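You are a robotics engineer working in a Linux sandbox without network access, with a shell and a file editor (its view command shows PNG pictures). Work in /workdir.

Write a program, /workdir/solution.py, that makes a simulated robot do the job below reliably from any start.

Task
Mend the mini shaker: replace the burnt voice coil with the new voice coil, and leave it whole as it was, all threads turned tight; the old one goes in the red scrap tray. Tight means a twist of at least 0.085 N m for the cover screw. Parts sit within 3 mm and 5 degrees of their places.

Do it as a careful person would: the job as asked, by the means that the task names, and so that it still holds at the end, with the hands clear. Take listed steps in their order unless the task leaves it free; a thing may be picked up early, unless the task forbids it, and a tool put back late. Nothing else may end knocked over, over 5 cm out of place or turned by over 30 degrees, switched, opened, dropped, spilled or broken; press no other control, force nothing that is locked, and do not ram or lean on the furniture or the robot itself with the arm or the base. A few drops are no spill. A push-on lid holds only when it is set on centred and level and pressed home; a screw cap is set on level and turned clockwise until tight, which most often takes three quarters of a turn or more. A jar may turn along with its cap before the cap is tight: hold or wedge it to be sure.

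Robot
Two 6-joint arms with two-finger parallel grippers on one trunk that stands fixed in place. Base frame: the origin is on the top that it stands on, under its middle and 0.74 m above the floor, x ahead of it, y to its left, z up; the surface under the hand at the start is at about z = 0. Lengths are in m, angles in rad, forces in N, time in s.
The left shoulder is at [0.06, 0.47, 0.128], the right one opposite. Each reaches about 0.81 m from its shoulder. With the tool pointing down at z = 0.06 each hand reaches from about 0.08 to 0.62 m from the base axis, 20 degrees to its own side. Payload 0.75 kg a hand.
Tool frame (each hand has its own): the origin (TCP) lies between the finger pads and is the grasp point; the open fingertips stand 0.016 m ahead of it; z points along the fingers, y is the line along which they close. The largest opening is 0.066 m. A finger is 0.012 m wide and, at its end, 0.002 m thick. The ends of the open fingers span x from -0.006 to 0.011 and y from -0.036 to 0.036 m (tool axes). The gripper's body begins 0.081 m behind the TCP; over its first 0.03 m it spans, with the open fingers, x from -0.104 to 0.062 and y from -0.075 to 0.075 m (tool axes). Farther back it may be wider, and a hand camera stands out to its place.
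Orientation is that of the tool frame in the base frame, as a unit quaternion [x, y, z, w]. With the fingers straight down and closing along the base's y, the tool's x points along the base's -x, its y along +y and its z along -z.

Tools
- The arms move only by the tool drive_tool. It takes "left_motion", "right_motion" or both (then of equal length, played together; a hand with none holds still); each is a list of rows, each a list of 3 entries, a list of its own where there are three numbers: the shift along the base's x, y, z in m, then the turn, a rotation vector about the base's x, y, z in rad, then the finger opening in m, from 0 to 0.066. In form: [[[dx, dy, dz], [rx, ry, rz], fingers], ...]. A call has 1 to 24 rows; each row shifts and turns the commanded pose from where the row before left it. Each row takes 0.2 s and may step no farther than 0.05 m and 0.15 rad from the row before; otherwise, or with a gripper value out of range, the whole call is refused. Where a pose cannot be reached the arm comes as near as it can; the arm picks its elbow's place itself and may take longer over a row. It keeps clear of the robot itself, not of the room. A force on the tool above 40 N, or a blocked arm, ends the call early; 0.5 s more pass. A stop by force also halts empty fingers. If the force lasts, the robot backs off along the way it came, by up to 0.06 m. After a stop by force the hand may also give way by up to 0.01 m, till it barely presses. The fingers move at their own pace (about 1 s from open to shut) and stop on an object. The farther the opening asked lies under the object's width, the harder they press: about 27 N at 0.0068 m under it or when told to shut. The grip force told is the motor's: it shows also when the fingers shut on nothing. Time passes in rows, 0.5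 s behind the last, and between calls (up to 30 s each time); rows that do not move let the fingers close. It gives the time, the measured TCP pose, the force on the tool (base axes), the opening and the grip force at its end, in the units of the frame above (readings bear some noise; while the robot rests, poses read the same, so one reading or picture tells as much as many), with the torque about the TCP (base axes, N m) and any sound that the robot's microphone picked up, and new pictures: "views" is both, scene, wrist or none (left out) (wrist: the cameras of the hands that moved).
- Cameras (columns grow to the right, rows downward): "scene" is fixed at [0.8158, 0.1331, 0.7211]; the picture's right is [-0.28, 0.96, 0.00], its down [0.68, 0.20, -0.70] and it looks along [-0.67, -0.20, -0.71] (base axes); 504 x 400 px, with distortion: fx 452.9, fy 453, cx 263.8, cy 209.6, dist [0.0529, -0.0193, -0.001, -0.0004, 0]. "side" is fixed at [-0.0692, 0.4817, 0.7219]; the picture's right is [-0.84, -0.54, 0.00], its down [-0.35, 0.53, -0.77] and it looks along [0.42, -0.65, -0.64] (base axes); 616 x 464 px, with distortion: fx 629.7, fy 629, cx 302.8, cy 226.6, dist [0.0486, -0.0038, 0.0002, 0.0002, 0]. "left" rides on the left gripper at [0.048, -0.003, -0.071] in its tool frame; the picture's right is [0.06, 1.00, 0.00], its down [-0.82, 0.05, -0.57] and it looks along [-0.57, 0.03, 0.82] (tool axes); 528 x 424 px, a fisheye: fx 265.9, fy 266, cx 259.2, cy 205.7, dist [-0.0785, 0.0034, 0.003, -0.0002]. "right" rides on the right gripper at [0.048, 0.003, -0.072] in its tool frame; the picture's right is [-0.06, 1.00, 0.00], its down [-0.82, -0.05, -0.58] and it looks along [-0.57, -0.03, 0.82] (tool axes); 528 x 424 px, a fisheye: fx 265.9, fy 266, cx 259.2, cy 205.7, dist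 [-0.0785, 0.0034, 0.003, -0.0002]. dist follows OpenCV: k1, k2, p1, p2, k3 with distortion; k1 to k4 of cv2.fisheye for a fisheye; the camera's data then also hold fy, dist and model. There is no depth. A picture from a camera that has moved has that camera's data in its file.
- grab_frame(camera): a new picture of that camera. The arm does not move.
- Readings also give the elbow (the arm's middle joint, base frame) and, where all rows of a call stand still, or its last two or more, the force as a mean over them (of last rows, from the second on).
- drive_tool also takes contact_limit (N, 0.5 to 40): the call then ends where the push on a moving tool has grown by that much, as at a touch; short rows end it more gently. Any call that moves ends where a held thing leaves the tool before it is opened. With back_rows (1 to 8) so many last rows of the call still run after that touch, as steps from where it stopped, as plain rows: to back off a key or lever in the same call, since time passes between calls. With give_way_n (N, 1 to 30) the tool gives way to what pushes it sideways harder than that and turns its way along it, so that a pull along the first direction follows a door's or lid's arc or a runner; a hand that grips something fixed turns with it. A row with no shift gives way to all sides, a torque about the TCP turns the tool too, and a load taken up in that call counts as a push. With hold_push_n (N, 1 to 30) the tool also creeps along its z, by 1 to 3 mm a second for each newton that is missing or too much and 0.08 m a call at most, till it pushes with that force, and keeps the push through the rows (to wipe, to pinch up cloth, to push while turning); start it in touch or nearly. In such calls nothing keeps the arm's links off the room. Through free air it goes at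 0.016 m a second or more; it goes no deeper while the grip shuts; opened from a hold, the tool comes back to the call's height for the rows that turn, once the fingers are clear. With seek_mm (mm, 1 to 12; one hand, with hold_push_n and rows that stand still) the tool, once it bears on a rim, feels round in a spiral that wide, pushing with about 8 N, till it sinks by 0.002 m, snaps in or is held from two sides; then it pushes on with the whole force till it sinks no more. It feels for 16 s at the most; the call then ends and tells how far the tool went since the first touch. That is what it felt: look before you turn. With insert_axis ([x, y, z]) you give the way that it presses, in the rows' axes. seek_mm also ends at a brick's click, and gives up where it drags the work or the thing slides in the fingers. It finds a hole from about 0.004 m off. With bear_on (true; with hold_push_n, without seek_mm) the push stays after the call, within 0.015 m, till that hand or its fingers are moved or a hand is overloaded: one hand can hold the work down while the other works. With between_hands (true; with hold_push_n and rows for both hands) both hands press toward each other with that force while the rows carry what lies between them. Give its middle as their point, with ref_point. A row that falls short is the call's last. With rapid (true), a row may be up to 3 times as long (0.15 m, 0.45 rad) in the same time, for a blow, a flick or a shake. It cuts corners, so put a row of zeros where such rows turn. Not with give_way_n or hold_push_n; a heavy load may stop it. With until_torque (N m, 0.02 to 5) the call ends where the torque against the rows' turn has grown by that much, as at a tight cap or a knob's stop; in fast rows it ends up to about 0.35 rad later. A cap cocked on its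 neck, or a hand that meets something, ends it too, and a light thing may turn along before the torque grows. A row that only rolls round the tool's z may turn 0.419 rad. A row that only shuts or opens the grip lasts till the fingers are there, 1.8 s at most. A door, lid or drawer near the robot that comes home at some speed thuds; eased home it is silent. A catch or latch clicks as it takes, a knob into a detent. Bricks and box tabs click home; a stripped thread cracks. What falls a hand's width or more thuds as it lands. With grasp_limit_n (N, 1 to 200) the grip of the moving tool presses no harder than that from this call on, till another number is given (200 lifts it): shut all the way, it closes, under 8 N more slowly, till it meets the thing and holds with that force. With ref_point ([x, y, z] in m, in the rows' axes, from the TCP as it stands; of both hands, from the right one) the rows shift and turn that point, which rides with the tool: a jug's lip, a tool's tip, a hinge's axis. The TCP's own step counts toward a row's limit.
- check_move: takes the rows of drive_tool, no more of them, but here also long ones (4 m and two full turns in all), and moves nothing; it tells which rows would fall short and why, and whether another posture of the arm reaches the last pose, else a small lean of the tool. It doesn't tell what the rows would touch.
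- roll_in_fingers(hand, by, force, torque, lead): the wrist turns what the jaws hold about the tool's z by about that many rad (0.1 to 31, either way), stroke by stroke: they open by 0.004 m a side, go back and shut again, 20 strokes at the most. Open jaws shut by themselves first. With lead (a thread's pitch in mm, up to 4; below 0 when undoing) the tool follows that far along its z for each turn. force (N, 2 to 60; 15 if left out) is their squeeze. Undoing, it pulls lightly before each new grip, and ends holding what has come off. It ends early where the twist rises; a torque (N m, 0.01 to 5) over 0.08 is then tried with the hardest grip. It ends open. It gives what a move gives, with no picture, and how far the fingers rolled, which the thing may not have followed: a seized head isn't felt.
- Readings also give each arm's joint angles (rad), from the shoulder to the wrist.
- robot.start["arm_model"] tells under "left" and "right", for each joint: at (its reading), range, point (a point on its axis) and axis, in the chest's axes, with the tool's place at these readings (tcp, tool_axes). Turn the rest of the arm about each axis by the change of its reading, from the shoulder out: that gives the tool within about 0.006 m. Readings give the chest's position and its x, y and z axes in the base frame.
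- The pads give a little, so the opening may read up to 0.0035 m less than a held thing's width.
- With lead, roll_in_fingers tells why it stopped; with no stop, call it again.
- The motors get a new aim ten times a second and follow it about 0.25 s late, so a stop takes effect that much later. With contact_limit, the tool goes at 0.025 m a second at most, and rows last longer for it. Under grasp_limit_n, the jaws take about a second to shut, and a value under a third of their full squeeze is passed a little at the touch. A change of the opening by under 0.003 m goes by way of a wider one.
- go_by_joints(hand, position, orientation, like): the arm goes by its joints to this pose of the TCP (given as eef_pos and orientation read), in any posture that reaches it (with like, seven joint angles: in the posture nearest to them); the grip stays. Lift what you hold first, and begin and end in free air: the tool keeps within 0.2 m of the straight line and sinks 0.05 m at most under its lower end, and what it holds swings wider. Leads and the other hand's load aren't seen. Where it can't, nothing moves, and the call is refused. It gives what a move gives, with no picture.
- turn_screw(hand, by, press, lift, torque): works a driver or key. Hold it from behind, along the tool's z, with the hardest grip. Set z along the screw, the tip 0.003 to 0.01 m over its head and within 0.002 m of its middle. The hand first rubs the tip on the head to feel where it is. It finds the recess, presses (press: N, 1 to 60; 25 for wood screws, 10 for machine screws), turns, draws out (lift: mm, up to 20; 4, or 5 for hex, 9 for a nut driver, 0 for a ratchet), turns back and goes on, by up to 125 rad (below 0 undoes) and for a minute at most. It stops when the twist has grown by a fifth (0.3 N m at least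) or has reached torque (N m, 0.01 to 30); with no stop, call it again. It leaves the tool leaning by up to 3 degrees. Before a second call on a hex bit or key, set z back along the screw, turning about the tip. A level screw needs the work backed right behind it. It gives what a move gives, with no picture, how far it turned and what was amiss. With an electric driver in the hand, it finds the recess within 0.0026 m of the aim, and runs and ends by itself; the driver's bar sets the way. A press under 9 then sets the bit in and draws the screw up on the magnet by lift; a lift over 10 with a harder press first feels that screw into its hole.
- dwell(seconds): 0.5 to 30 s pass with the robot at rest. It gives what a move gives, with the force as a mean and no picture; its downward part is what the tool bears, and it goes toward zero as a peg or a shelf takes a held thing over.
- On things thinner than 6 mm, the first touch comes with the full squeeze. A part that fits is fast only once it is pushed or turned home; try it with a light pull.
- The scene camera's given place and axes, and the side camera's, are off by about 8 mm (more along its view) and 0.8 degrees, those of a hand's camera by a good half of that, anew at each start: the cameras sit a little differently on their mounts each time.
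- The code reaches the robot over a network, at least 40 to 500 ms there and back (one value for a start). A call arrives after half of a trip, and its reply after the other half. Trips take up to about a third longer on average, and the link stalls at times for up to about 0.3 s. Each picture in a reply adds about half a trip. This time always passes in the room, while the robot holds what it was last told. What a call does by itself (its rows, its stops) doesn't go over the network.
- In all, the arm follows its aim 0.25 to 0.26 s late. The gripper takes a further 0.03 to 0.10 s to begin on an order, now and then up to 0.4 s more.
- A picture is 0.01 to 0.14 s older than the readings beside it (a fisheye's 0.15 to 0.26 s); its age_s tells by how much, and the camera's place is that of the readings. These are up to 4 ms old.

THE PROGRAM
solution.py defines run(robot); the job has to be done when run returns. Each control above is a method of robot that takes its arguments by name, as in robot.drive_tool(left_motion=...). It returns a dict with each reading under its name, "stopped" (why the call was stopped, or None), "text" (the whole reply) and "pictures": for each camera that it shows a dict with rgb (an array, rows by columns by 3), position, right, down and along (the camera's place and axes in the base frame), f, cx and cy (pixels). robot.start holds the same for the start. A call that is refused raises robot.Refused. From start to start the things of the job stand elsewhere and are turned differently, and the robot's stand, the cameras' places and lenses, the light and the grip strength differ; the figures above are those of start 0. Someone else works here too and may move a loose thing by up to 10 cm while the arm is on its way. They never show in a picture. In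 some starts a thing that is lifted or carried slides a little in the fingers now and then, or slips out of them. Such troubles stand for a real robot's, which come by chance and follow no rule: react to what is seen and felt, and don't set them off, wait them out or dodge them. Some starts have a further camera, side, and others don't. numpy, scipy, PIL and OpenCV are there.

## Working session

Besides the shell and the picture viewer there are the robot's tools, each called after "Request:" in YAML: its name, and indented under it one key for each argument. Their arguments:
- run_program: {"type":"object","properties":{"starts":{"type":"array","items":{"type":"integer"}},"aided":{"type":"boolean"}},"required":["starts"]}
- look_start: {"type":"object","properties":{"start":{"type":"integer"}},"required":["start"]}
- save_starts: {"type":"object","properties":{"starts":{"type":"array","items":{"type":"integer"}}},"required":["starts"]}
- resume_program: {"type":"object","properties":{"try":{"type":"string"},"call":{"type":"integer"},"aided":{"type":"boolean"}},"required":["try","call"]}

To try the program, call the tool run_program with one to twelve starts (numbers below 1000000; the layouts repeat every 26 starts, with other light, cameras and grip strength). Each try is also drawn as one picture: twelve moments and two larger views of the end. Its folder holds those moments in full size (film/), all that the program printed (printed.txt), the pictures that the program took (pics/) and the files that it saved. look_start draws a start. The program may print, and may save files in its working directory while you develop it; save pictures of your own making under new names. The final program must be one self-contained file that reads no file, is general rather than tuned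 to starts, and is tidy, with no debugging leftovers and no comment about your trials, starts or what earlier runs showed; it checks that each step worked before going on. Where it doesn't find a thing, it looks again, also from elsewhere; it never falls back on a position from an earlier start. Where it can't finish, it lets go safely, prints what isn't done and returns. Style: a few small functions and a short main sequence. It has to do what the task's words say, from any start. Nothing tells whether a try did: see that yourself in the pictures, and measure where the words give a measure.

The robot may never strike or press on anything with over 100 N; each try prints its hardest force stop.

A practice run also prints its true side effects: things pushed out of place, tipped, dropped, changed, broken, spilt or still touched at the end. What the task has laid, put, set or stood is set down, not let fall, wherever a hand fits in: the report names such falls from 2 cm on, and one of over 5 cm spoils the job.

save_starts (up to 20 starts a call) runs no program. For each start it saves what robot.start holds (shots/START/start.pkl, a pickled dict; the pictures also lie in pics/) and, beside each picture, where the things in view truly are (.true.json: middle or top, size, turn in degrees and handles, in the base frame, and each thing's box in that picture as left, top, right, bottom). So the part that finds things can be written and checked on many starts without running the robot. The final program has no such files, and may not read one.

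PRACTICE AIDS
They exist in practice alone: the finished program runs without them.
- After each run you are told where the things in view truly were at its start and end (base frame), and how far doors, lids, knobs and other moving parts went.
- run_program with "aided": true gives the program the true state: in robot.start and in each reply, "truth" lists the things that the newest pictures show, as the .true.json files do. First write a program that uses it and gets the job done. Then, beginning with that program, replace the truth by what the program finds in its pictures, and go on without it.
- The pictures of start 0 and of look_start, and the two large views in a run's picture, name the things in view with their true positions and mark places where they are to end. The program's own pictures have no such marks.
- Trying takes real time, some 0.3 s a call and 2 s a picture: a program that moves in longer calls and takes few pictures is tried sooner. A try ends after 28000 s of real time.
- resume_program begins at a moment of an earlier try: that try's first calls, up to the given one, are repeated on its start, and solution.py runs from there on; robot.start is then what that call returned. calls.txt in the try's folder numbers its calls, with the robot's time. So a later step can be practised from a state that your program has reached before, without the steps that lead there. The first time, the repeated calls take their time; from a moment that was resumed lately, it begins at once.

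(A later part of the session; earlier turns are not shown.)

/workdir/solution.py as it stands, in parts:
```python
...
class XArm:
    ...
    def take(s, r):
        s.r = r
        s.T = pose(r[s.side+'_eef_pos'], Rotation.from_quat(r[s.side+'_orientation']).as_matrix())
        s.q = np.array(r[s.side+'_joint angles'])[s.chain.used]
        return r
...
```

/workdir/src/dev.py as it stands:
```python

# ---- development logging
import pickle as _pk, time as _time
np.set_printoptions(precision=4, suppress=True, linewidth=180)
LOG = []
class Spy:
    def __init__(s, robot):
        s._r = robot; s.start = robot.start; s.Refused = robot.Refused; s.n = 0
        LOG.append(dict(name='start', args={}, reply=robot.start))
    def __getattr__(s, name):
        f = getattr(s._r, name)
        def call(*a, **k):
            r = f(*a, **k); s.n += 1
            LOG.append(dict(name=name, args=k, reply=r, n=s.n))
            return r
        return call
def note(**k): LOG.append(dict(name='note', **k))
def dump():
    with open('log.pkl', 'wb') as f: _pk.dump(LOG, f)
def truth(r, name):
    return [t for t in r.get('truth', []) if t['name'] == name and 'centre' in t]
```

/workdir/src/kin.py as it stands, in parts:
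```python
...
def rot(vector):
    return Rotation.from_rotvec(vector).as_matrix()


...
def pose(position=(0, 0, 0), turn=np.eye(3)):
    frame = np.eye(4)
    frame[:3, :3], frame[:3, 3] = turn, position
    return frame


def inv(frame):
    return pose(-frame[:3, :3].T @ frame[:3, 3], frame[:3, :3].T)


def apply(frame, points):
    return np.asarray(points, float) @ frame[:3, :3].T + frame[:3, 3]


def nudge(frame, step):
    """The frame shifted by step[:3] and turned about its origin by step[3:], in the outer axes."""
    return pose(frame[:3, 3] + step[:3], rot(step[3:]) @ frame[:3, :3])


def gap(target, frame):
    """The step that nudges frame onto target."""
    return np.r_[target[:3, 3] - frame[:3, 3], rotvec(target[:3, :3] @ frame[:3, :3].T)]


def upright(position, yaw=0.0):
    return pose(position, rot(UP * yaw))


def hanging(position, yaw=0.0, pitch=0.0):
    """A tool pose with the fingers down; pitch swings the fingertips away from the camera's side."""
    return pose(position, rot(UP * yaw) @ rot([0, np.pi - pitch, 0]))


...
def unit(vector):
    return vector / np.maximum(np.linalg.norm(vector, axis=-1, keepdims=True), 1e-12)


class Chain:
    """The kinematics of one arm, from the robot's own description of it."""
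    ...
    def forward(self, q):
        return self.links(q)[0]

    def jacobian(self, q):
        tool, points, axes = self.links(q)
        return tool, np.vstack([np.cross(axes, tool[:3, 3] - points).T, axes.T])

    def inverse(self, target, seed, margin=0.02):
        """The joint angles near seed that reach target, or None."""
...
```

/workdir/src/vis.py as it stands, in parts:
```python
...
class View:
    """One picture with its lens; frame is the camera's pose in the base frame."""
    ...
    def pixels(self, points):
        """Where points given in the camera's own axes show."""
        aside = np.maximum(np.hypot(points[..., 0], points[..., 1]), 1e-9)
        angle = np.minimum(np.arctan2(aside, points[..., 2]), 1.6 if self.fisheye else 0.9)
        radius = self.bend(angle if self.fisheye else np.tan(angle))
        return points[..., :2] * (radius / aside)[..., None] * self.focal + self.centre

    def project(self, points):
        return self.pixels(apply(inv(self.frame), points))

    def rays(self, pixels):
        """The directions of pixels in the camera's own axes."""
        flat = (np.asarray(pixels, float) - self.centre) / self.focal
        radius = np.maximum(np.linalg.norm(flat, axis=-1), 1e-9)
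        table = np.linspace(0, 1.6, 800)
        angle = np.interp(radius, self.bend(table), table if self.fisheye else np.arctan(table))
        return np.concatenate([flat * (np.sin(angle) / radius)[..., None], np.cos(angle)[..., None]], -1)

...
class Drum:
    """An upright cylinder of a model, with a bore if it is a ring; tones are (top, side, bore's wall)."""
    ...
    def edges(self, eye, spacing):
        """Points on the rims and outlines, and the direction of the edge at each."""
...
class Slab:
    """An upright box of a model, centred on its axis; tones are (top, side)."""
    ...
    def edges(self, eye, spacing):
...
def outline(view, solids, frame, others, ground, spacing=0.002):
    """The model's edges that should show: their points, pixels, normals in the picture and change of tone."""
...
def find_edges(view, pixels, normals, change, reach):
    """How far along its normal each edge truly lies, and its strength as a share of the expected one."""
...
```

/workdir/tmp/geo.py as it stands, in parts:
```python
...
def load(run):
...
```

View /workdir/tmp/a.png

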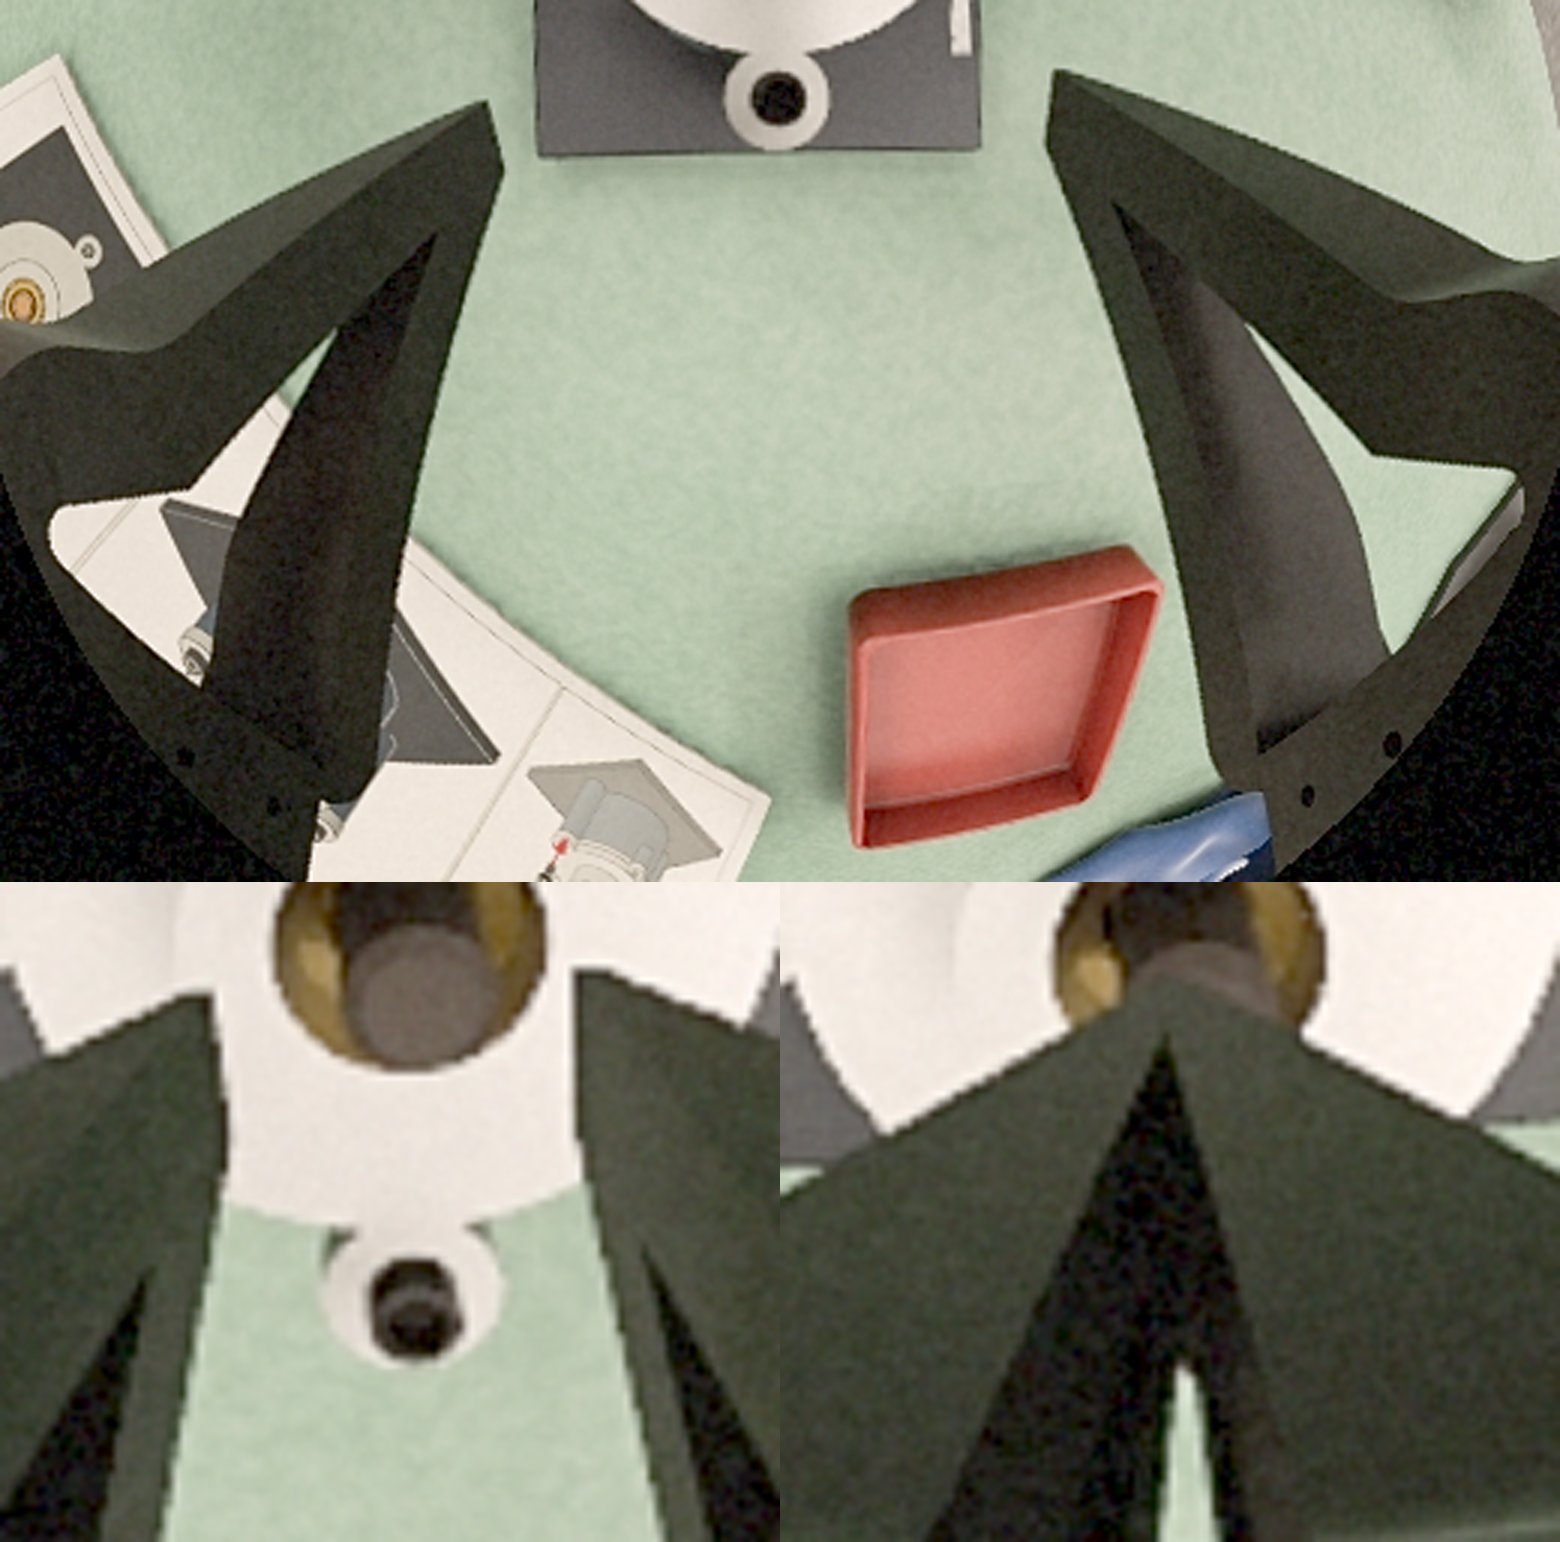

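```bash
cd /workdir; cat > tmp/fing.py <<'E'
import sys
sys.argv=['x']; exec(open('tmp/geo.py').read().split("if __name__")[0])
def mount(side):
    s=1 if side=='right' else -1
    R=np.array([[-.0606*s,.9982,0],[-.8163,-.0496*s,-.5755],[-.5745,-.0349*s,.8178]]).T
    return pose([.0477,.0029*s,-.071],Rotation.from_matrix(R).as_matrix())
st,B,pics=load('runs/004_start4'); v=View(pics[15][1])
M4=nudge(mount('right'),np.r_[-.00276,.000936,.00542,np.radians([0,-.241,-.031])]); v.frame=M4
def tri(l,r):
    l=np.array(l)/3+[-.33,129.67]; r=np.array(r)/3+[-.33,129.67]
    s=least_squares(lambda p:np.r_[v.project(p*[1,-1,1])-l,v.project(p)-r],[0,.033,0],x_scale=1e-3); print(s.x*1e3,s.fun); return s.x-[0,.033,0]
F=np.array([tri((140,268),(1510,258)),tri((487,101),(1055,69)),tri((503,170),(1047,145)),tri((378,762),(1212,752))])
tri((435,235),(1113,200)); tri((190,488),(1375,455))
def samples(F,w):
    P=[];A=[]
    for s in (-1,1):
        G=(F+[0,w/2,0])*[1,s,1]
        for i,(lo,hi,n) in enumerate([(.35,.92,14),(.18,.82,10),(.04,.7,18)]):
            t=np.linspace(lo,hi,n)[:,None]; P.append(G[i]+t*(G[i+1]-G[i])); A.append(np.tile(s*unit(G[i+1]-G[i]),(n,1)))
    return np.vstack(P),np.vstack(A)
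def meas(v,F,w,M,reach):
    P,A=samples(F,w); v.frame=M; px=v.project(P); N=unit(v.project(P+1e-4*A)-px)[:,::-1]*[1,-1]
    off,st=find_edges(v,px,N,np.tile([-.4,-.4,-.4],(len(P),1))*SG,reach)
    return px,N,off,st>.4
SG=1
data=[]
for k in range(26):
    s=pickle.load(open(f'shots/{k}/start.pkl','rb'))
    for side in ('right','left'): data.append(dict(side=side,M=mount(side),vs=[(View(s['pictures'][side]),s[side+'_gripper_width'])]))
for run in ['runs/004_start1','runs/004_start4','runs/004_start14']:
    st,B,pics=load(run); side=pics[0][0]
    data.append(dict(side=side,M=mount(side),vs=[(View(p),r[side+'_gripper_width']) for i,(_,p,r) in enumerate(pics) if r[side+'_gripper_width']>0.01 and (i%3==0 or r[side+'_gripper_width']<.06)]))
px,N,off,ok=meas(v,F,.0659,M4,3); 
if ok.mean()<.5: SG=-1
print('sign',SG)
def fitM(d,F,reaches):
    for reach in reaches:
        ms=[(v,w)+meas(v,F,w,d['M'],reach) for v,w in d['vs']]
        def f(x):
            M=nudge(mount(d['side']),x); o=[x/[.003,.003,.003,.005,.005,.005]*.15]
            for v,w,px,N,off,ok in ms:
                o.append((((v.pixels(apply(inv(M),samples(F,w)[0]))-px)*N).sum(1)-off)[ok]/np.sqrt(len(ms)))
            return np.concatenate(o)
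        s=least_squares(f,gap(d['M'],mount(d['side'])),loss='cauchy',f_scale=max(.4,reach/5),x_scale=1e-3); d['M']=nudge(mount(d['side']),s.x)
    return s,ms
for d in data: fitM(d,F,(24,14,8,4,2))
for it in range(5):
    H=np.zeros((12,12)); b=np.zeros(12); X=[];rs=[]
    for d in data:
        s,ms=fitM(d,F,(2,)); X.append(s.x); rs.append(np.median(np.abs(s.fun[6:])))
        def g(F,x):
            M=nudge(mount(d['side']),x); o=[x/[.003,.003,.003,.005,.005,.005]*.15]
            for v,w,px,N,off,ok in ms: o.append((((v.pixels(apply(inv(M),samples(F,w)[0]))-px)*N).sum(1)-off)[ok]/np.sqrt(len(ms)))
            return np.concatenate(o)
        r=g(F,s.x); w=1/(1+(r/.4)**2)*(5 if len(ms)>1 else 1)
        Jp=np.array([(g(F,s.x+e*1e-6)-r)/1e-6 for e in np.eye(6)]).T; Jg=np.array([(g(F+e.reshape(4,3)*1e-6,s.x)-r)/1e-6 for e in np.eye(12)]).T
        Hpp=np.linalg.inv(Jp.T@(Jp*w[:,None])); Hpg=Jp.T@(Jg*w[:,None])
        H+=Jg.T@(Jg*w[:,None])-Hpg.T@Hpp@Hpg; b-=Jg.T@(w*r)-Hpg.T@Hpp@(Jp.T@(w*r))
    F=F+np.linalg.solve(H+np.eye(12)*1e5,b).reshape(4,3)
    X=np.array(X)*[1e3,1e3,1e3,57.3,57.3,57.3]
    print(it,(F*1e3).ravel(),'\n mean',X.mean(0),'sd',X.std(0),'res',np.median(rs),np.max(rs))
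print(X[-3:]); print(X[[2,8,29]]); print(np.abs(X).max(0))
pickle.dump(F,open('tmp/F.pkl','wb'))
E
time python3 tmp/fing.py
```

```text
[-18031600.199  36843472.61   21968577.09 ] [-6.724  9.878 -7.831 -9.056]
[ 4.9   36.396 22.581] [-0.005 -0.047 -0.     0.046]
[-4.24  35.326 19.642] [ 0.047  0.595 -0.015 -0.582]
[-28.556  41.388 -52.547] [-0.362  1.233 -0.395 -1.165]
[ 0.085 36.574 -0.283] [-0.011 -0.207  0.009  0.2  ]
[  7.259  42.719 -42.653] [-0.207  0.829 -0.238 -0.748]
sign 1
0 [-18031600.199  36843439.61   21968577.09          5.858         1.011        20.038        -2.441         0.202        17.669       -31.821         9.723       -51.618] 
 mean [ 1.068 -0.062 -1.946 -0.11  -1.487 -0.196] sd [4.199 4.882 5.335 1.762 2.928 1.976] res 0.08424293644169906 0.263353454765725
1 [-18031600.199  36843439.61   21968577.09          5.532         0.441        19.068        -2.111        -0.459        16.417       -31.933         9.673       -52.108] 
 mean [ 0.178 -0.04   1.545 -0.121 -1.562 -0.174] sd [4.228 5.15  5.128 1.95  2.885 2.09 ] res 0.06723499828525625 0.14468012111475897
2 [-18031600.199  36843439.61   21968577.09          5.505         0.603        18.707        -2.538        -0.621        15.152       -31.003         9.158       -52.24 ] 
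 mean [-0.07   0.211  2.433 -0.018 -1.766 -0.046] sd [3.806 4.513 5.004 1.695 2.709 1.828] res 0.07992142143763536 0.19150900265379348
3 [-18031600.199  36843439.61   21968577.09          5.224         0.674        18.306        -2.923        -0.614        14.477       -29.665         8.519       -52.483] 
 mean [-0.573  0.428  1.697  0.076 -1.835  0.03 ] sd [3.522 4.54  4.871 1.689 2.619 1.865] res 0.08864680882183507 0.220446211184659
4 [-18031600.199  36843439.61   21968577.091         5.515         0.711        17.936        -3.248        -0.586        14.04        -28.903         8.218       -52.599] 
 mean [-0.714  0.362  1.1    0.035 -1.927  0.024] sd [3.378 4.468 4.878 1.651 2.593 1.871] res 0.08198030525228903 0.20882497455106508
[[ 0.664  0.038  1.807  0.097 -4.808  0.173]
 [-4.084 -1.303  6.699 -0.676 -0.249 -1.277]
 [ 2.635 -6.735  2.409 -0.573 -6.682 -0.518]]
[[ 3.2    6.352  3.585  3.104 -6.308  1.661]
 [-4.06  -1.463  6.702 -0.782 -0.244 -1.295]
 [ 3.37  -1.112  1.15   1.865 -5.824  1.267]]
[11.534 13.356 13.49   4.779  6.682  7.159]
real	0m28.099s
user	0m27.556s
sys	0m0.668s
```

```bash
cd /workdir; python3 - <<'E'
s=open('tmp/fing.py').read()
s=s.replace("F=np.array([tri((140,268),(1510,258)),","""def online(p,a,b):
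    ra,rb=v.rays(np.array([a,b])/3+[-.33,129.67]); return unit(np.cross(ra,rb))@apply(inv(v.frame),p)
D=least_squares(lambda x:[online([x[0],-.056,x[1]],(487,101),(140,268)),online([x[0],.056,x[1]],(1055,69),(1510,258))],[.01,-.02],x_scale=1e-3).x; print(D)
F=np.array([[D[0],.023,D[1]],""")
s=s.replace("tri((435,235)","F[:,2]-=.005; F[:,1]-=.002; M4=nudge(M4,np.r_[0,0,-.001,0,0,0]);tri((435,235)")
s=s.replace("(24,14,8,4,2)","(24,14,8,4,2,2)").replace("range(5):\n    H","range(7):\n    H")
open('tmp/fing.py','w').write(s)
E
time python3 tmp/fing.py | tail -16
```

```text
 mean [-1.51  -0.131 -0.107 -0.199  0.035 -0.087] sd [3.771 2.643 4.838 0.753 1.288 0.638] res 0.17392729713407884 0.3187523589922156
3 [  37.484   40.54  -100.607    8.781    0.501   16.925   -0.576   -0.109   15.357  -27.711    7.579  -57.462] 
 mean [-0.567 -0.003  0.044 -0.141 -0.512 -0.038] sd [3.982 2.74  4.817 0.719 1.275 0.648] res 0.155021987966496 0.2367087684528023
4 [ 35.54   45.265 -99.123   9.575   0.452  16.916   0.076  -0.113  15.482 -27.37    7.686 -58.149] 
 mean [ 0.199 -0.022 -0.278 -0.145 -0.47  -0.051] sd [3.7   2.783 4.746 0.759 1.174 0.555] res 0.13811664608431173 0.19293561628939782
5 [ 33.579  50.191 -97.858  10.208   0.348  16.675   0.475  -0.096  15.568 -26.958   7.666 -58.336] 
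 mean [ 0.761 -0.025 -0.255 -0.142 -0.414 -0.056] sd [3.489 2.759 4.652 0.683 0.962 0.472] res 0.11810719411274895 0.18959079737872978
6 [ 32.812  52.025 -97.651  10.355   0.316  16.733   0.52   -0.086  15.739 -26.775   7.611 -58.07 ] 
 mean [ 0.832  0.008 -0.54  -0.079 -0.138 -0.096] sd [3.834 2.783 4.222 0.336 0.275 0.416] res 0.10021127593837265 0.15698537069986784
[[-0.827 -1.062 -2.437 -0.31  -0.059 -0.354]
 [-0.976  1.023  6.219  0.174 -0.231 -0.09 ]
 [-0.692 -5.934 -3.293 -0.235 -0.003 -0.198]]
[[-0.752 -1.08  -2.553 -0.313 -0.076 -0.353]
 [-0.833  1.022  6.44   0.174 -0.411 -0.081]
 [-0.413 -5.816 -3.223 -0.175 -0.221 -0.175]]
[10.398  5.974 10.039  1.333  0.914  2.492]
real	0m32.230s
user	0m31.924s
sys	0m0.468s
```

```bash
cd /workdir; python3 - <<'E'
s=open('tmp/fing.py').read()
s=s.replace("def samples","""F=np.array([[32.8,52,-97.6],[10.35,.3,16.7],[.5,-.09,15.7],[-26.8,7.6,-58.]])*1e-3-[.0018,0,0]
def norm(F):
    F=F.copy(); F[0]=F[1]+(F[0]-F[1])*(-.045/(F[0,2]-F[1,2])); F[3]=F[2]+(F[3]-F[2])*(-.07/(F[3,2]-F[2,2])); return F
F=norm(F)
def samples""")
s=s.replace("(.35,.92,14)","(.15,.92,14)")
s=s.replace("F=F+np.linalg.solve(H+np.eye(12)*1e5,b).reshape(4,3)","F=norm(F+np.linalg.solve(H+np.eye(12)*1e4,b).reshape(4,3))")
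s+='''
R=[]
for d in data:
    for v,w in d['vs']:
        px,N,off,ok=meas(v,F,w,d['M'],2); R.append(np.where(ok,off,np.nan))
np.set_printoptions(precision=2)
print(np.nanmedian(R,0).reshape(2,-1)); print(np.isnan(R).mean(1).max())
print('big rot',[(i//2,d['side'],X[i]) for i,d in enumerate(data) if np.abs(X[i,3:]).max()>.8])
'''
open('tmp/fing.py','w').write(s)
E
time python3 tmp/fing.py | tail -18
```

```text
 mean [ 0.412  0.052  0.225 -0.078 -0.013 -0.056] sd [3.84  2.708 4.199 0.28  0.24  0.267] res 0.09208668656384832 0.1418589785543873
5 [ 18.679  21.195 -27.542  10.029   0.334  17.458   0.188  -0.083  16.429 -25.692   7.216 -53.571] 
 mean [ 0.426  0.052  0.184 -0.079 -0.008 -0.055] sd [3.835 2.708 4.2   0.28  0.239 0.267] res 0.0858549911716586 0.1321412968374296
6 [ 18.679  21.195 -27.528  10.029   0.335  17.472   0.189  -0.083  16.44  -25.691   7.216 -53.56 ] 
 mean [ 0.436  0.053  0.176 -0.078 -0.007 -0.055] sd [3.834 2.708 4.201 0.28  0.24  0.267] res 0.08632601870562262 0.13758579076795346
[[-1.236 -1.057 -1.743 -0.308  0.061 -0.351]
 [-1.238  1.071  7.029  0.192 -0.244 -0.061]
 [-1.183 -5.868 -2.661 -0.208  0.196 -0.172]]
[[-1.246 -1.119 -1.883 -0.326  0.1   -0.379]
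 [-1.296  1.025  7.067  0.17  -0.219 -0.071]
 [-1.05  -5.867 -2.603 -0.195  0.09  -0.198]]
[9.531 5.94  9.36  0.823 0.817 0.711]
[[ 0.03  0.04  0.05  0.03 -0.01  0.01 -0.    0.04  0.01  0.01  0.03  0.03 -0.03  0.01 -0.01  0.01 -0.01  0.01 -0.01  0.    0.05 -0.01  0.06  0.01 -0.03  0.07 -0.03  0.01 -0.06  0.01  0.02  0.04
   0.04  0.04 -0.02  0.06  0.01  0.02 -0.01 -0.01 -0.04 -0.02]
 [ 0.03  0.03 -0.01  0.02 -0.02  0.06  0.05  0.04  0.02 -0.02  0.02 -0.06 -0.04  0.09 -0.01  0.06  0.04  0.    0.02  0.01  0.   -0.02 -0.04 -0.02 -0.    0.   -0.05 -0.02 -0.   -0.02  0.03 -0.
  -0.05 -0.05 -0.02  0.01  0.01  0.01 -0.02 -0.01 -0.03  0.01]]
0.23809523809523808
big rot [(2, 'right', array([ 6.23,  2.16, -3.16,  0.13, -0.82,  0.23])), (19, 'left', array([-4.06,  0.75,  5.16, -0.82, -0.12, -0.08]))]
real	0m20.280s
user	0m20.068s
sys	0m0.386s
```

```bash
cd /workdir; cat > tmp/f2.py <<'E'
import pickle,sys
sys.path.insert(0,'src')
from kin import *
np.set_printoptions(precision=1, suppress=True, linewidth=200, floatmode='fixed')
for run in sys.argv[1:]:
    L=pickle.load(open(run+'/log.pkl','rb')); D=[]; prev=None
    for e,n in zip(L[3:],L[4:]):
        if n['name']=='note' and 'qc' in n:
            side=n['side']; r=e['reply']; ch=Chain(L[0]['reply'],side); q=np.array(r[side+'_joint angles'])[ch.used]
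            tau=ch.jacobian(q)[1].T@np.r_[r[side+'_contact_force'],r[side+'_wrist_torque']]
            if prev is not None and e['n']>26: D.append((n['qc']-q,tau,q-prev))
            prev=q
    lag,tau,dq=map(np.array,zip(*D)); print(run,side, 'J sv',np.linalg.svd(ch.jacobian(q)[1])[1].min().round(3))
    for j in range(6):
        k=np.polyfit(lag[:,j],tau[:,j],1); up=lag[dq[:,j]>.008,j]*1e3; dn=lag[dq[:,j]<-.008,j]*1e3
        print(j,'kp %.0f zero at %.1f res %.2f'%(-k[0],-k[1]/k[0]*1e3,np.std(tau[:,j]-np.polyval(k,lag[:,j]))),'up %.1f+-%.1f down %.1f+-%.1f'%(up.mean(),up.std(),dn.mean(),dn.std()))
E
python3 tmp/f2.py runs/004_start{1,4,14}
```

```text
runs/004_start1 right J sv 0.102
0 kp 8 zero at 7.2 res 0.27 up 5.9+-1.1 down 5.1+-2.2
1 kp -56 zero at -17.4 res 0.75 up 5.7+-4.1 down -22.9+-2.7
2 kp 290 zero at -5.3 res 2.29 up 2.7+-4.5 down -13.4+-6.6
3 kp 21 zero at -15.6 res 0.12 up -13.1+-2.4 down -18.2+-2.6
4 kp -171 zero at -3.2 res 2.30 up 2.6+-4.2 down -9.3+-4.7
5 kp 3 zero at 7.6 res 0.02 up 9.5+-2.6 down 1.5+-2.6
runs/004_start4 right J sv 0.144
0 kp 27 zero at 7.2 res 0.21 up 8.3+-2.0 down 6.4+-2.4
1 kp -29 zero at -23.1 res 0.72 up 7.4+-2.5 down -17.0+-2.1
2 kp 349 zero at -3.4 res 1.29 up 4.8+-3.5 down -12.0+-3.1
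3 kp 23 zero at -12.4 res 0.10 up -9.3+-2.3 down -14.8+-1.5
4 kp -220 zero at -4.0 res 1.56 up -0.3+-3.3 down -7.1+-4.7
5 kp 2 zero at 9.6 res 0.03 up 13.4+-4.0 down 7.2+-3.6
runs/004_start14 left J sv 0.137
0 kp 22 zero at -0.0 res 0.17 up 5.1+-2.8 down 0.0+-2.1
1 kp -30 zero at -21.5 res 0.66 up 9.6+-2.1 down -18.4+-3.2
2 kp 320 zero at -14.4 res 1.61 up -5.4+-3.6 down -20.7+-5.0
3 kp 11 zero at -8.9 res 0.11 up -4.7+-1.7 down -10.3+-2.6
4 kp -199 zero at 10.6 res 1.72 up 12.8+-3.9 down 2.7+-3.6
5 kp 2 zero at 2.1 res 0.03 up 5.6+-2.9 down 0.9+-2.9
```

```bash
cd /workdir; cat > src/models.py <<'E'


# ---------------------------------------------------------------- what the things look like

MAT, WHITE, PALE, BLACK = (.5, .65, .5), (.9, .9, .9), (.5, .6, .5), (.17, .17, .17)
BLUE, BURNT, BRASS, COPPER = (.18, .25, .3), (.2, .15, .1), (.75, .58, .2), (.85, .55, .22)

SCREW_X, DOWEL_Y = 0.044, 0.041
BODY = [Slab(0.0602, 0.0602, 0, 0.0083, (BLACK, BLACK)), Drum(0, 0, 0.0361, 0.008, 0.062, (BLUE, BLUE)),
        Drum(0, 0, 0.0361, 0.062, 0.067, (WHITE, PALE, PALE), 0.0285)]
BODY += [Drum(s * SCREW_X, 0, 0.008, 0.008, 0.067, (BLUE, BLUE)) for s in (-1, 1)]
BODY += [Drum(0, s * DOWEL_Y, 0.0055, 0.05, 0.067, (BLUE, BLUE)) for s in (-1, 1)]
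COVER = [Drum(0, 0, 0.0361, 0.067, 0.075, (WHITE, PALE, BURNT), 0.0113), Drum(0, 0, 0.018, 0.075, 0.091, (WHITE, WHITE, BURNT), 0.0113)]
COVER += [Drum(s * SCREW_X, 0, 0.00925, 0.067, 0.075, (WHITE, PALE)) for s in (-1, 1)]
COVER += [Drum(0, s * DOWEL_Y, 0.0071, 0.067, 0.073, (WHITE, PALE)) for s in (-1, 1)]
INSIDE = [Drum(0, 0, 0.0112, 0.07, 0.082, (BURNT, BURNT)), Drum(0, 0, 0.006, 0.08, 0.104, (BURNT, BURNT))]
HEADS = [Drum(s * SCREW_X, 0, 0.00478, 0.075, 0.0803, (BLACK, BLACK)) for s in (-1, 1)]

# One finger's outline in the tool frame, y counted from its gripping face: shoulder, outer edge, tip, inner edge.
FINGER = np.array([[.030, .050, -.028], [.01718, .0212, -.0285], [.00853, .00033, .01647], [-.00131, -.00008, .01544],
                   [-.02719, .00722, -.05456]])
FINGERTIP = 0.016


def fit_pose(view, solids, frame, spread, others=(), reaches=(8, 4, 2, 2), pivot=(0, 0, 0)):
    """Fits a model, whose pose in the camera's axes is about frame, to the picture's edges.

    spread tells how far the pose may be off, along and about the model's own axes at pivot. Gives the pose,
    the share of the expected edges that were found there, and how well the picture alone pins the pose down.
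    """
    centre, step = pose(pivot), np.zeros(6)
    placed = lambda step: frame @ centre @ pose(step[:3], rot(step[3:])) @ inv(centre)
    prior = np.diag(1 / np.square(spread))
    for reach in reaches:
        points, pixels, normals, change = outline(view, solids, placed(step), others, MAT)
        if len(points) < 12:
            return frame, 0.0, np.zeros((6, 6))
        offset, strength = find_edges(view, pixels, normals, change, reach)
        misfit = lambda step: ((view.pixels(apply(placed(step), points)) - pixels) * normals).sum(1) - offset
        slopes = np.array([(misfit(step + 1e-6 * axis) + offset) / 1e-6 for axis in np.eye(6)]).T
        slopes = np.c_[slopes, -change.mean(1)]
        begin, bloom = step.copy(), 0.0
        for width in np.array([3, 2, 1.4, 1, 1]) * max(0.4, reach / 6):
            residual = slopes @ np.r_[step - begin, bloom] - offset
            weight = (strength > 0.25) / (1 + (residual / width) ** 2) / (2 * width) ** 2
            evidence = slopes.T @ (slopes * weight[:, None])
            normal = evidence + np.diag(np.r_[np.diag(prior), 1 / 0.3 ** 2])
            pull = slopes.T @ (weight * residual) + np.r_[prior @ step, (bloom - 0.3) / 0.3 ** 2]
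            update = np.linalg.solve(normal, pull)
            step, bloom = step - update[:6], bloom - update[6]
    return placed(step), np.mean((strength > 0.25) & (np.abs(residual) < 0.8)), evidence[:6, :6]
E
cat > src/hand.py <<'E'


# ---------------------------------------------------------------- one hand

WIDE = 0.066
PLAY = np.array([0.0015, 0.012, 0.0075, 0.0025, 0.0045, 0.003])  # half the joints' dead bands


class Trouble(Exception):
    pass


class Hand:
    """An arm with its camera. Poses are true ones: the readings, corrected by what the camera has seen."""

    def __init__(self, robot, side):
        self.robot, self.side = robot, side
        self.chain = Chain(robot.start, side)
        self.offsets, self.fix, self.sightings = np.zeros(6), np.eye(4), []
        self.slack, self.grip = np.zeros(6), WIDE
        self.read(robot.start)
        self.mount = self.told_mount = inv(self.chain.forward(self.q)) @ View(robot.start["pictures"][side]).told

    def read(self, reply):
        self.reply, self.width = reply, reply[self.side + "_gripper_width"]
        self.force = np.array(reply[self.side + "_contact_force"])
        self.q = np.array(reply[self.side + "_joint angles"])[self.chain.used]
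        tool, jacobian = self.chain.jacobian(self.q)
        miss = np.array(reply[self.side + "_eef_pos"]) - tool[:3, 3]
        self.q += jacobian[:3].T @ np.linalg.solve(jacobian[:3] @ jacobian[:3].T + 0.1 * np.eye(3), miss)
        return reply

    @property
    def at(self):
        return self.fix @ self.chain.forward(self.q + self.offsets)

    def joints_for(self, target, seed=None):
        q = self.chain.inverse(inv(self.fix) @ target, (self.q if seed is None else seed) + self.offsets, 0.0)
        if q is None or (q - self.offsets < self.chain.limits[:, 0] + 0.03).any() \
                or (q - self.offsets > self.chain.limits[:, 1] - 0.03).any():
            return None
        return q - self.offsets

    def heading(self, point):
        return np.arctan2(*(np.asarray(point) - self.chain.shoulder)[1::-1])

    def send(self, aims, grip=None, **options):
        """Commands the joints along aims; the slack is what the command is then ahead of the joints."""
        self.grip = self.grip if grip is None else grip
        frames = [self.chain.forward(q) for q in [self.q + self.slack] + list(aims)]
        steps = [gap(after, before) for before, after in zip(frames, frames[1:])]
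        rows = [[step[:3].tolist(), step[3:].tolist(), float(self.grip)] for step in steps]
        reply = self.read(self.robot.drive_tool(**{self.side + "_motion": rows}, **options))
        self.slack = np.zeros(6) if reply["stopped"] else aims[-1] - self.q
        return reply

    def move(self, target, stride=0.03, grip=None, free=True, **options):
        """A straight move, with each joint's dead band taken up first. Gives what stopped it, if anything."""
        begin, whole = self.at, gap(target, self.at)
        count = int(max(1, np.ceil(np.linalg.norm(whole[:3]) / stride), np.ceil(np.linalg.norm(whole[3:]) / 0.11)))
        path, aims, slack = [self.q], [], self.slack
        for k in range(1, count + 1):
            path.append(self.joints_for(nudge(begin, whole * k / count), path[-1]))
            if path[-1] is None:
                raise Trouble(f"the {self.side} hand can't reach {target[:3, 3].round(3)}")
            change = path[-1] - path[-2]
            slack = np.where(np.abs(change) > 0.0006 / count, np.sign(change) * PLAY, np.clip(slack, -PLAY, PLAY))
            aims += [path[0] + slack] * (k == 1) + [path[-1] + slack]
        for first in range(0, len(aims), 24):
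            before = self.q
            if self.send(aims[first:first + 24], grip, **options)["stopped"]:
                return self.reply["stopped"]
        if free:
            moved = np.sign(self.q - before) == np.sign(slack)
            self.slack = np.where(moved & (np.abs(self.q - before) > 0.003), slack, np.clip(self.slack, -PLAY, PLAY))
        return None

    def relax(self, grip=None, rows=1):
        self.send([self.q] * rows, grip)

    def error(self, target):
        miss = gap(target, self.at)
        return np.linalg.norm(miss[:3]) + 0.03 * np.linalg.norm(miss[3:])

    def settle(self, target, within=0.0006, tries=6):
        for _ in range(tries):
            if self.error(target) < within:
                break
            self.move(target, 0.01)

    def fingers(self, opening=None):
        """The two fingers' outlines in the tool frame."""
        half = FINGER + [0, (self.width if opening is None else opening) / 2, 0]
        return [half * [1, sign, 1] for sign in (-1, 1)]

    def look(self, mask=True):
        reply = self.robot.grab_frame(camera=self.side)
        if self.side + "_joint angles" in reply:
            before = self.q
            self.read(reply)
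            self.slack = self.slack + before - self.q
        view = View(reply["pictures"][self.side], self.at @ self.mount)
        cover = np.zeros(view.hidden.shape, np.uint8)
        for finger, edge in zip(self.fingers(), (-99, 999)):
            line = np.vstack([np.linspace(a, b, 8) for a, b in zip(finger, finger[1:])])
            line = view.pixels(apply(inv(self.mount), line))
            corners = np.vstack([line, [line[-1, 0], 999], [edge, 999], [edge, line[0, 1]]])
            cv2.fillPoly(cover, [np.round(corners).astype(np.int32)], 1)
        view.hidden |= mask & ndimage.binary_dilation(cover, iterations=2)
        return view

    def find_mount(self, view):
        """Finds where the camera truly sits on the hand, from the open fingers' edges. Gives the share found."""
        runs = [(1, 0.15, 0.92, 14), (2, 0.18, 0.82, 10), (3, 0.04, 0.7, 18)]
        points, along = [], []
        for finger, sign in zip(self.fingers(), (-1, 1)):
            for k, begin, end, count in runs:
                points.append(finger[k] + np.linspace(begin, end, count)[:, None] * (finger[k + 1] - finger[k]))
                along.append(np.tile(sign * unit(finger[k + 1] - finger[k]), (count, 1)))
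        points, along, step = np.vstack(points), np.vstack(along), np.zeros(6)
        seen = lambda step, points: view.pixels(apply(inv(nudge(self.told_mount, step)), points))
        for reach in (32, 20, 12, 6, 3, 2):
            pixels = seen(step, points)
            normals = unit(seen(step, points + 1e-4 * along) - pixels)[:, ::-1] * [1, -1]
            offset, strength = find_edges(view, pixels, normals, np.full((len(points), 3), -0.4), reach)
            misfit = lambda step: np.r_[(((seen(step, points) - pixels) * normals).sum(1) - offset) * (strength > 0.4),
                                        step / np.repeat([0.004, 0.005], 3) * 0.15]
            result = least_squares(misfit, step, loss="cauchy", f_scale=max(0.4, reach / 5), x_scale=1e-3)
            step = result.x
        self.mount = nudge(self.told_mount, step)
        return np.mean((strength > 0.4) & (np.abs(result.fun[:-6]) < 0.7))

    def learn(self, camera):
        """Takes in a sighting of the camera's true pose."""
        tool = camera @ inv(self.mount)
        self.sightings.append((self.q, tool))
        rows, values = [np.eye(6) / 0.05], [-self.offsets / 0.05]
        for q, seen in self.sightings[-40:]:
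            expected, jacobian = self.chain.jacobian(q + self.offsets)
            weight = 1 / np.repeat([0.001, 0.004], 3)
            rows.append(jacobian * weight[:, None])
            values.append(gap(seen, expected) * weight)
        self.offsets = self.offsets + np.linalg.lstsq(np.vstack(rows), np.concatenate(values), rcond=None)[0]
        self.fix = tool @ inv(self.chain.forward(self.q + self.offsets))
E
cat > src/e2.py <<'E'
def say(*a): print(*a)
def mm(g): return np.r_[g[:3]*1e3, np.degrees(g[3:])].round(2)
def sight(h, B, model, first=False):
    v = h.look(); T = inv(v.frame) @ B
    if first:
        w=(v.rgb.min(2)>0.62*np.percentile(v.rgb.min(2),99)/0.9+0.08).astype(np.uint8)
        n,l,s,c=cv2.connectedComponentsWithStats(w); e=v.pixels(apply(T,[0,0,.077]))
        k=min((k for k in range(1,n) if s[k,4]>1500),key=lambda k:np.linalg.norm(c[k]-e))
        T = pose(turn=rot(np.cross(v.rays(e),v.rays(c[k])))) @ T
    T2, share, ev = fit_pose(v, model, T, np.repeat([.02,.1],3) if first else np.repeat([.003,.01],3), reaches=(16,10,6,3,2,2) if first else (6,3,2,2), pivot=(0,0,.075))
    before = h.at
    if share > .5: h.learn(B @ inv(T2))
    say('  sight share %.2f' % share, mm(gap(h.at, before)))
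    return v
def setup(robot):
    b = truth(robot.start, 'mini shaker body')[0]; c = np.array(b['centre']); c[2] = 0
    B = upright(c, np.radians(b['yaw']))
    R, L = Hand(robot,'right'), Hand(robot,'left')
    a, o = (R, L) if c[1] < 0.02 else (L, R)
    s = 1 if a is R else -1
    o.move(hanging([0.25, 0.40*s, 0.25], -0.3*s))
    hd = a.heading(c)
    a.move(hanging(c+[0,0,0.16], hd)); a.relax()
    say('mount', a.find_mount(a.look(False)), mm(gap(a.mount, a.told_mount)))
    sight(a, B, BODY+COVER+INSIDE+HEADS, True)
    return a, o, B, hd
def extra(r): return [l for l in r['text'].split('\n') if not l.startswith(('left_','right_','chest','time'))]
def tr(r, name): return [(t['centre'], t['yaw'], t['tilt']) for t in truth(r, name)]
def run(robot):
    robot = Spy(robot)
    try:
        a, o, B, hd = setup(robot); M = BODY+COVER+INSIDE+HEADS
        S = apply(B, [SCREW_X, 0, 0])
        a.move(hanging(S+[0,0,.135], hd), grip=0.02); sight(a, B, M)
        for z in (.105, .0925):
            T = hanging(S+[0,0,z], hd) @ pose([-.001,0,0])
            a.move(T, .005); say('moved', mm(gap(a.at, T)))
            for k in range(6):
                if a.error(T) < .0005: break
                a.move(T); say('  it', mm(gap(a.at, T)))
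            a.relax(); say('relaxed', mm(gap(a.at, T)))
            v = sight(a, B, M); say('seen', mm(gap(a.at, T)))
        cv2.imwrite('mask.png', (v.rgb[:,:,::-1]*255*np.where(v.hidden[...,None],[1,1,2],1)+60*v.hidden[...,None]*[0,0,1]).clip(0,255).astype(np.uint8))
        a.settle(T); a.relax(); say('at', mm(gap(a.at, T)))
        a.relax(grip=0.0, rows=6); say('shut', a.width, mm(gap(a.at, T)), a.force); a.look()
        for k in range(3):
            r = a.read(robot.roll_in_fingers(hand=a.side, by=-12, lead=-1, force=30)); say(r['time'], r['stopped'], extra(r), a.width, mm(gap(a.at, T)), a.force)
            a.look(); say(tr(a.reply, 'cover screw'), tr(a.reply, 'mini shaker body'))
    finally: dump()
E
cat > b.sh <<'E'
#!/bin/bash
cd /workdir/src; cat kin.py vis.py models.py hand.py dev.py "$@" > ../solution.py; python3 -m py_compile ../solution.py
E
chmod +x b.sh; ./b.sh e2.py
```

```text
(no output)
```

Request:
run_program:
  starts: [4]
  aided: true

```text
start 4: the program ran to its end; ended at 125 s after 40 calls; force stops 0; side effects: ms cover is still touched; ms screw1 is still touched; picture: runs/005_start4/film.png
truly, at the start (base frame, m): mini shaker body middle [0.286, -0.109, 0.038], turned -123.0 degrees; new voice coil middle [0.375, -0.261, 0.031], turned -23.0 degrees; flexure ring middle [0.286, -0.109, 0.072], turned -123.0 degrees; shaker cover middle [0.286, -0.109, 0.079], turned -123.0 degrees; cover screw middle [0.31, -0.072, 0.07], turned -123.0 degrees; cover screw middle [0.262, -0.146, 0.07], turned -123.0 degrees; burnt voice coil middle [0.286, -0.109, 0.074], turned -123.0 degrees; red scrap tray top [0.365, 0.165, 0.004], turned -121.0 degrees; red scrap tray middle [0.365, 0.165, 0.015], turned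 -121.0 degrees; t-handle hex key middle [0.376, -0.424, 0.059], turned 14.0 degrees; spares board middle [0.347, -0.39, 0.02], turned -76.0 degrees; shaker leaflet middle [0.587, -0.033, 0.133], turned -82.0 degrees; orange t-shirt middle [0.621, -0.427, 0.03], its own corners (two of the hem, then the upper outer ends) [[0.589, -0.438, 0.009], [0.614, -0.445, 0.001], [0.679, -0.513, 0.001], [0.594, -0.327, 0.002]], the middle of its top edge [0.664, -0.41, 0.002], 22% lying open; red shop towel middle [0.62, 0.306, 0.023], its own corners [[0.692, 0.294, 0.011], [0.677, 0.224, 0.001], [0.648, 0.249, 0.02], [0.576, 0.405, 0.001]], 21% lying open; blue shop towel middle [0.35, 0.438, 0.016], its own corners [[0.361, 0.476, 0.001], [0.429, 0.432, 0.019], [0.403, 0.453, 0.019], [0.229, 0.484, 0.001]], 29% lying open; red lead middle [0.462, -0.571, 0.003]
truly, at the end (base frame, m): mini shaker body middle [0.286, -0.109, 0.038], turned -123.0 degrees; new voice coil middle [0.375, -0.261, 0.031], turned -23.0 degrees; flexure ring middle [0.286, -0.109, 0.072], turned -123.0 degrees; shaker cover middle [0.286, -0.109, 0.079], turned -123.0 degrees; cover screw middle [0.31, -0.072, 0.07], turned -123.0 degrees; cover screw middle [0.262, -0.146, 0.071], turned 68.0 degrees; burnt voice coil middle [0.286, -0.109, 0.074], turned -123.0 degrees; red scrap tray top [0.365, 0.165, 0.004], turned -121.0 degrees; blue shop towel middle [0.35, 0.438, 0.016], its own corners [[0.361, 0.476, 0.001], [0.429, 0.432, 0.019], [0.403, 0.453, 0.019], [0.229, 0.484, 0.001]], 29% lying open; spares board middle [0.347, -0.39, 0.02], turned -76.0 degrees; t-handle hex key middle [0.376, -0.424, 0.059], turned 14.0 degrees; shaker leaflet middle [0.587, -0.033, 0.133], turned -82.0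 degrees; red scrap tray middle [0.365, 0.165, 0.015], turned -121.0 degrees; red plug middle [0.219, -0.572, 0.007], turned 90.0 degrees
mount 0.9880952380952381 [-2.97  1.16  5.87  0.23 -0.38 -0.05]
  sight share 0.98 [-0.3  -4.76  1.81  0.76  3.98  0.96]
  sight share 0.78 [ 1.42  0.97  1.43 -0.32  0.48  0.02]
moved [-1.81 -0.91 -0.29 -0.44 -0.11 -0.16]
  it [-0.77 -0.58 -0.45  0.04  0.17 -0.21]
  it [-0.83  0.04  0.49 -0.08  0.33  0.19]
  it [ 0.81  0.44  0.45  0.37 -0.48  0.26]
  it [-0.33 -0.87  0.06 -0.24  0.21 -0.19]
  it [ 0.08  0.38 -0.32 -0.03  0.2   0.17]
  it [ 1.04 -0.11 -0.58 -0.11 -0.17 -0.35]
relaxed [ 1.37  0.35 -0.66  0.05 -0.27 -0.47]
  sight share 0.85 [-0.86 -1.28 -1.43 -0.14 -0.25  0.28]
seen [ 0.51 -0.93 -2.08 -0.08 -0.52 -0.19]
moved [-0.26  0.16 -0.28 -0.01 -0.08  0.42]
  it [-0.68 -0.58 -1.07 -0.36  0.25 -0.2 ]
  it [ 0.48  0.54  1.74  0.38 -0.08 -0.25]
  it [-0.68 -1.79 -0.85  0.07  0.24  0.  ]
  it [ 0.93  1.38 -0.48 -0.03 -0.12 -0.  ]
  it [ 0.59  0.86  1.38  0.02 -0.15  0.  ]
  it [-0.33 -0.04  0.24  0.2  -0.19  0.11]
relaxed [-0.65  0.24  0.06  0.33 -0.15  0.18]
  sight share 0.83 [-0.15  0.03  0.21  0.07  0.08 -0.18]
seen [-0.81  0.26  0.27  0.4  -0.07 -0.  ]
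at [ 0.91  1.03  1.22  0.35 -0.36  0.39]
shut 0.0085 [ 0.8   1.2   1.43  0.5  -0.34  0.32] [ 0.9  2.6 -0.2]
107.2 None ['fingers rolled: -3.159', 'strokes: 4'] 0.0659 [  1.23   1.51  -0.76  -2.28  -0.14 178.82] [-0.9 -3.   0.1]
[([0.31, -0.072, 0.07], -123.0, 0), ([0.262, -0.146, 0.071], 57.0, 0)] [([0.286, -0.109, 0.038], -123.0, 0)]
122.9 the grip shut on nothing ['fingers rolled: 0.0', 'strokes: 0', 'stopped: the grip shut on nothing'] 0.0 [ 7.92 -3.43 -1.27 -1.5  -1.41 85.87] [-1.6 -2.7  3.9]
[([0.31, -0.072, 0.07], -123.0, 0), ([0.262, -0.146, 0.071], 68.0, 0)] [([0.286, -0.109, 0.038], -123.0, 0)]
125.1 the jaws are shut, and hold nothing ['fingers rolled: 0.0', 'strokes: 0', 'stopped: the jaws are shut, and hold nothing'] 0.0 [ 7.91 -3.44 -1.33 -1.5  -1.4  85.87] [-1.  -3.5  4.4]
[([0.31, -0.072, 0.07], -123.0, 0), ([0.262, -0.146, 0.071], 68.0, 0)] [([0.286, -0.109, 0.038], -123.0, 0)]
```

```bash
cd /workdir; cat $(ls -td runs/* | head -1)/printed.txt | cut -c1-600
```

```text
mount 0.9880952380952381 [-2.97  1.16  5.87  0.23 -0.38 -0.05]
  sight share 0.98 [-0.3  -4.76  1.81  0.76  3.98  0.96]
  sight share 0.78 [ 1.42  0.97  1.43 -0.32  0.48  0.02]
moved [-1.81 -0.91 -0.29 -0.44 -0.11 -0.16]
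  it [-0.77 -0.58 -0.45  0.04  0.17 -0.21]
  it [-0.83  0.04  0.49 -0.08  0.33  0.19]
  it [ 0.81  0.44  0.45  0.37 -0.48  0.26]
  it [-0.33 -0.87  0.06 -0.24  0.21 -0.19]
  it [ 0.08  0.38 -0.32 -0.03  0.2   0.17]
  it [ 1.04 -0.11 -0.58 -0.11 -0.17 -0.35]
relaxed [ 1.37  0.35 -0.66  0.05 -0.27 -0.47]
  sight share 0.85 [-0.86 -1.28 -1.43 -0.14 -0.25  0.28]
seen [ 0.51 -0.93 -2.08 -0.08 -0.52 -0.19]
moved [-0.26  0.16 -0.28 -0.01 -0.08  0.42]
  it [-0.68 -0.58 -1.07 -0.36  0.25 -0.2 ]
  it [ 0.48  0.54  1.74  0.38 -0.08 -0.25]
  it [-0.68 -1.79 -0.85  0.07  0.24  0.  ]
  it [ 0.93  1.38 -0.48 -0.03 -0.12 -0.  ]
  it [ 0.59  0.86  1.38  0.02 -0.15  0.  ]
  it [-0.33 -0.04  0.24  0.2  -0.19  0.11]
relaxed [-0.65  0.24  0.06  0.33 -0.15  0.18]
  sight share 0.83 [-0.15  0.03  0.21  0.07  0.08 -0.18]
seen [-0.81  0.26  0.27  0.4  -0.07 -0.  ]
at [ 0.91  1.03  1.22  0.35 -0.36  0.39]
shut 0.0085 [ 0.8   1.2   1.43  0.5  -0.34  0.32] [ 0.9  2.6 -0.2]
107.2 None ['fingers rolled: -3.159', 'strokes: 4'] 0.0659 [  1.23   1.51  -0.76  -2.28  -0.14 178.82] [-0.9 -3.   0.1]
[([0.31, -0.072, 0.07], -123.0, 0), ([0.262, -0.146, 0.071], 57.0, 0)] [([0.286, -0.109, 0.038], -123.0, 0)]
122.9 the grip shut on nothing ['fingers rolled: 0.0', 'strokes: 0', 'stopped: the grip shut on nothing'] 0.0 [ 7.92 -3.43 -1.27 -1.5  -1.41 85.87] [-1.6 -2.7  3.9]
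[([0.31, -0.072, 0.07], -123.0, 0), ([0.262, -0.146, 0.071], 68.0, 0)] [([0.286, -0.109, 0.038], -123.0, 0)]
125.1 the jaws are shut, and hold nothing ['fingers rolled: 0.0', 'strokes: 0', 'stopped: the jaws are shut, and hold nothing'] 0.0 [ 7.91 -3.44 -1.33 -1.5  -1.4  85.87] [-1.  -3.5  4.4]
[([0.31, -0.072, 0.07], -123.0, 0), ([0.262, -0.146, 0.071], 68.0, 0)] [([0.286, -0.109, 0.038], -123.0, 0)]
```

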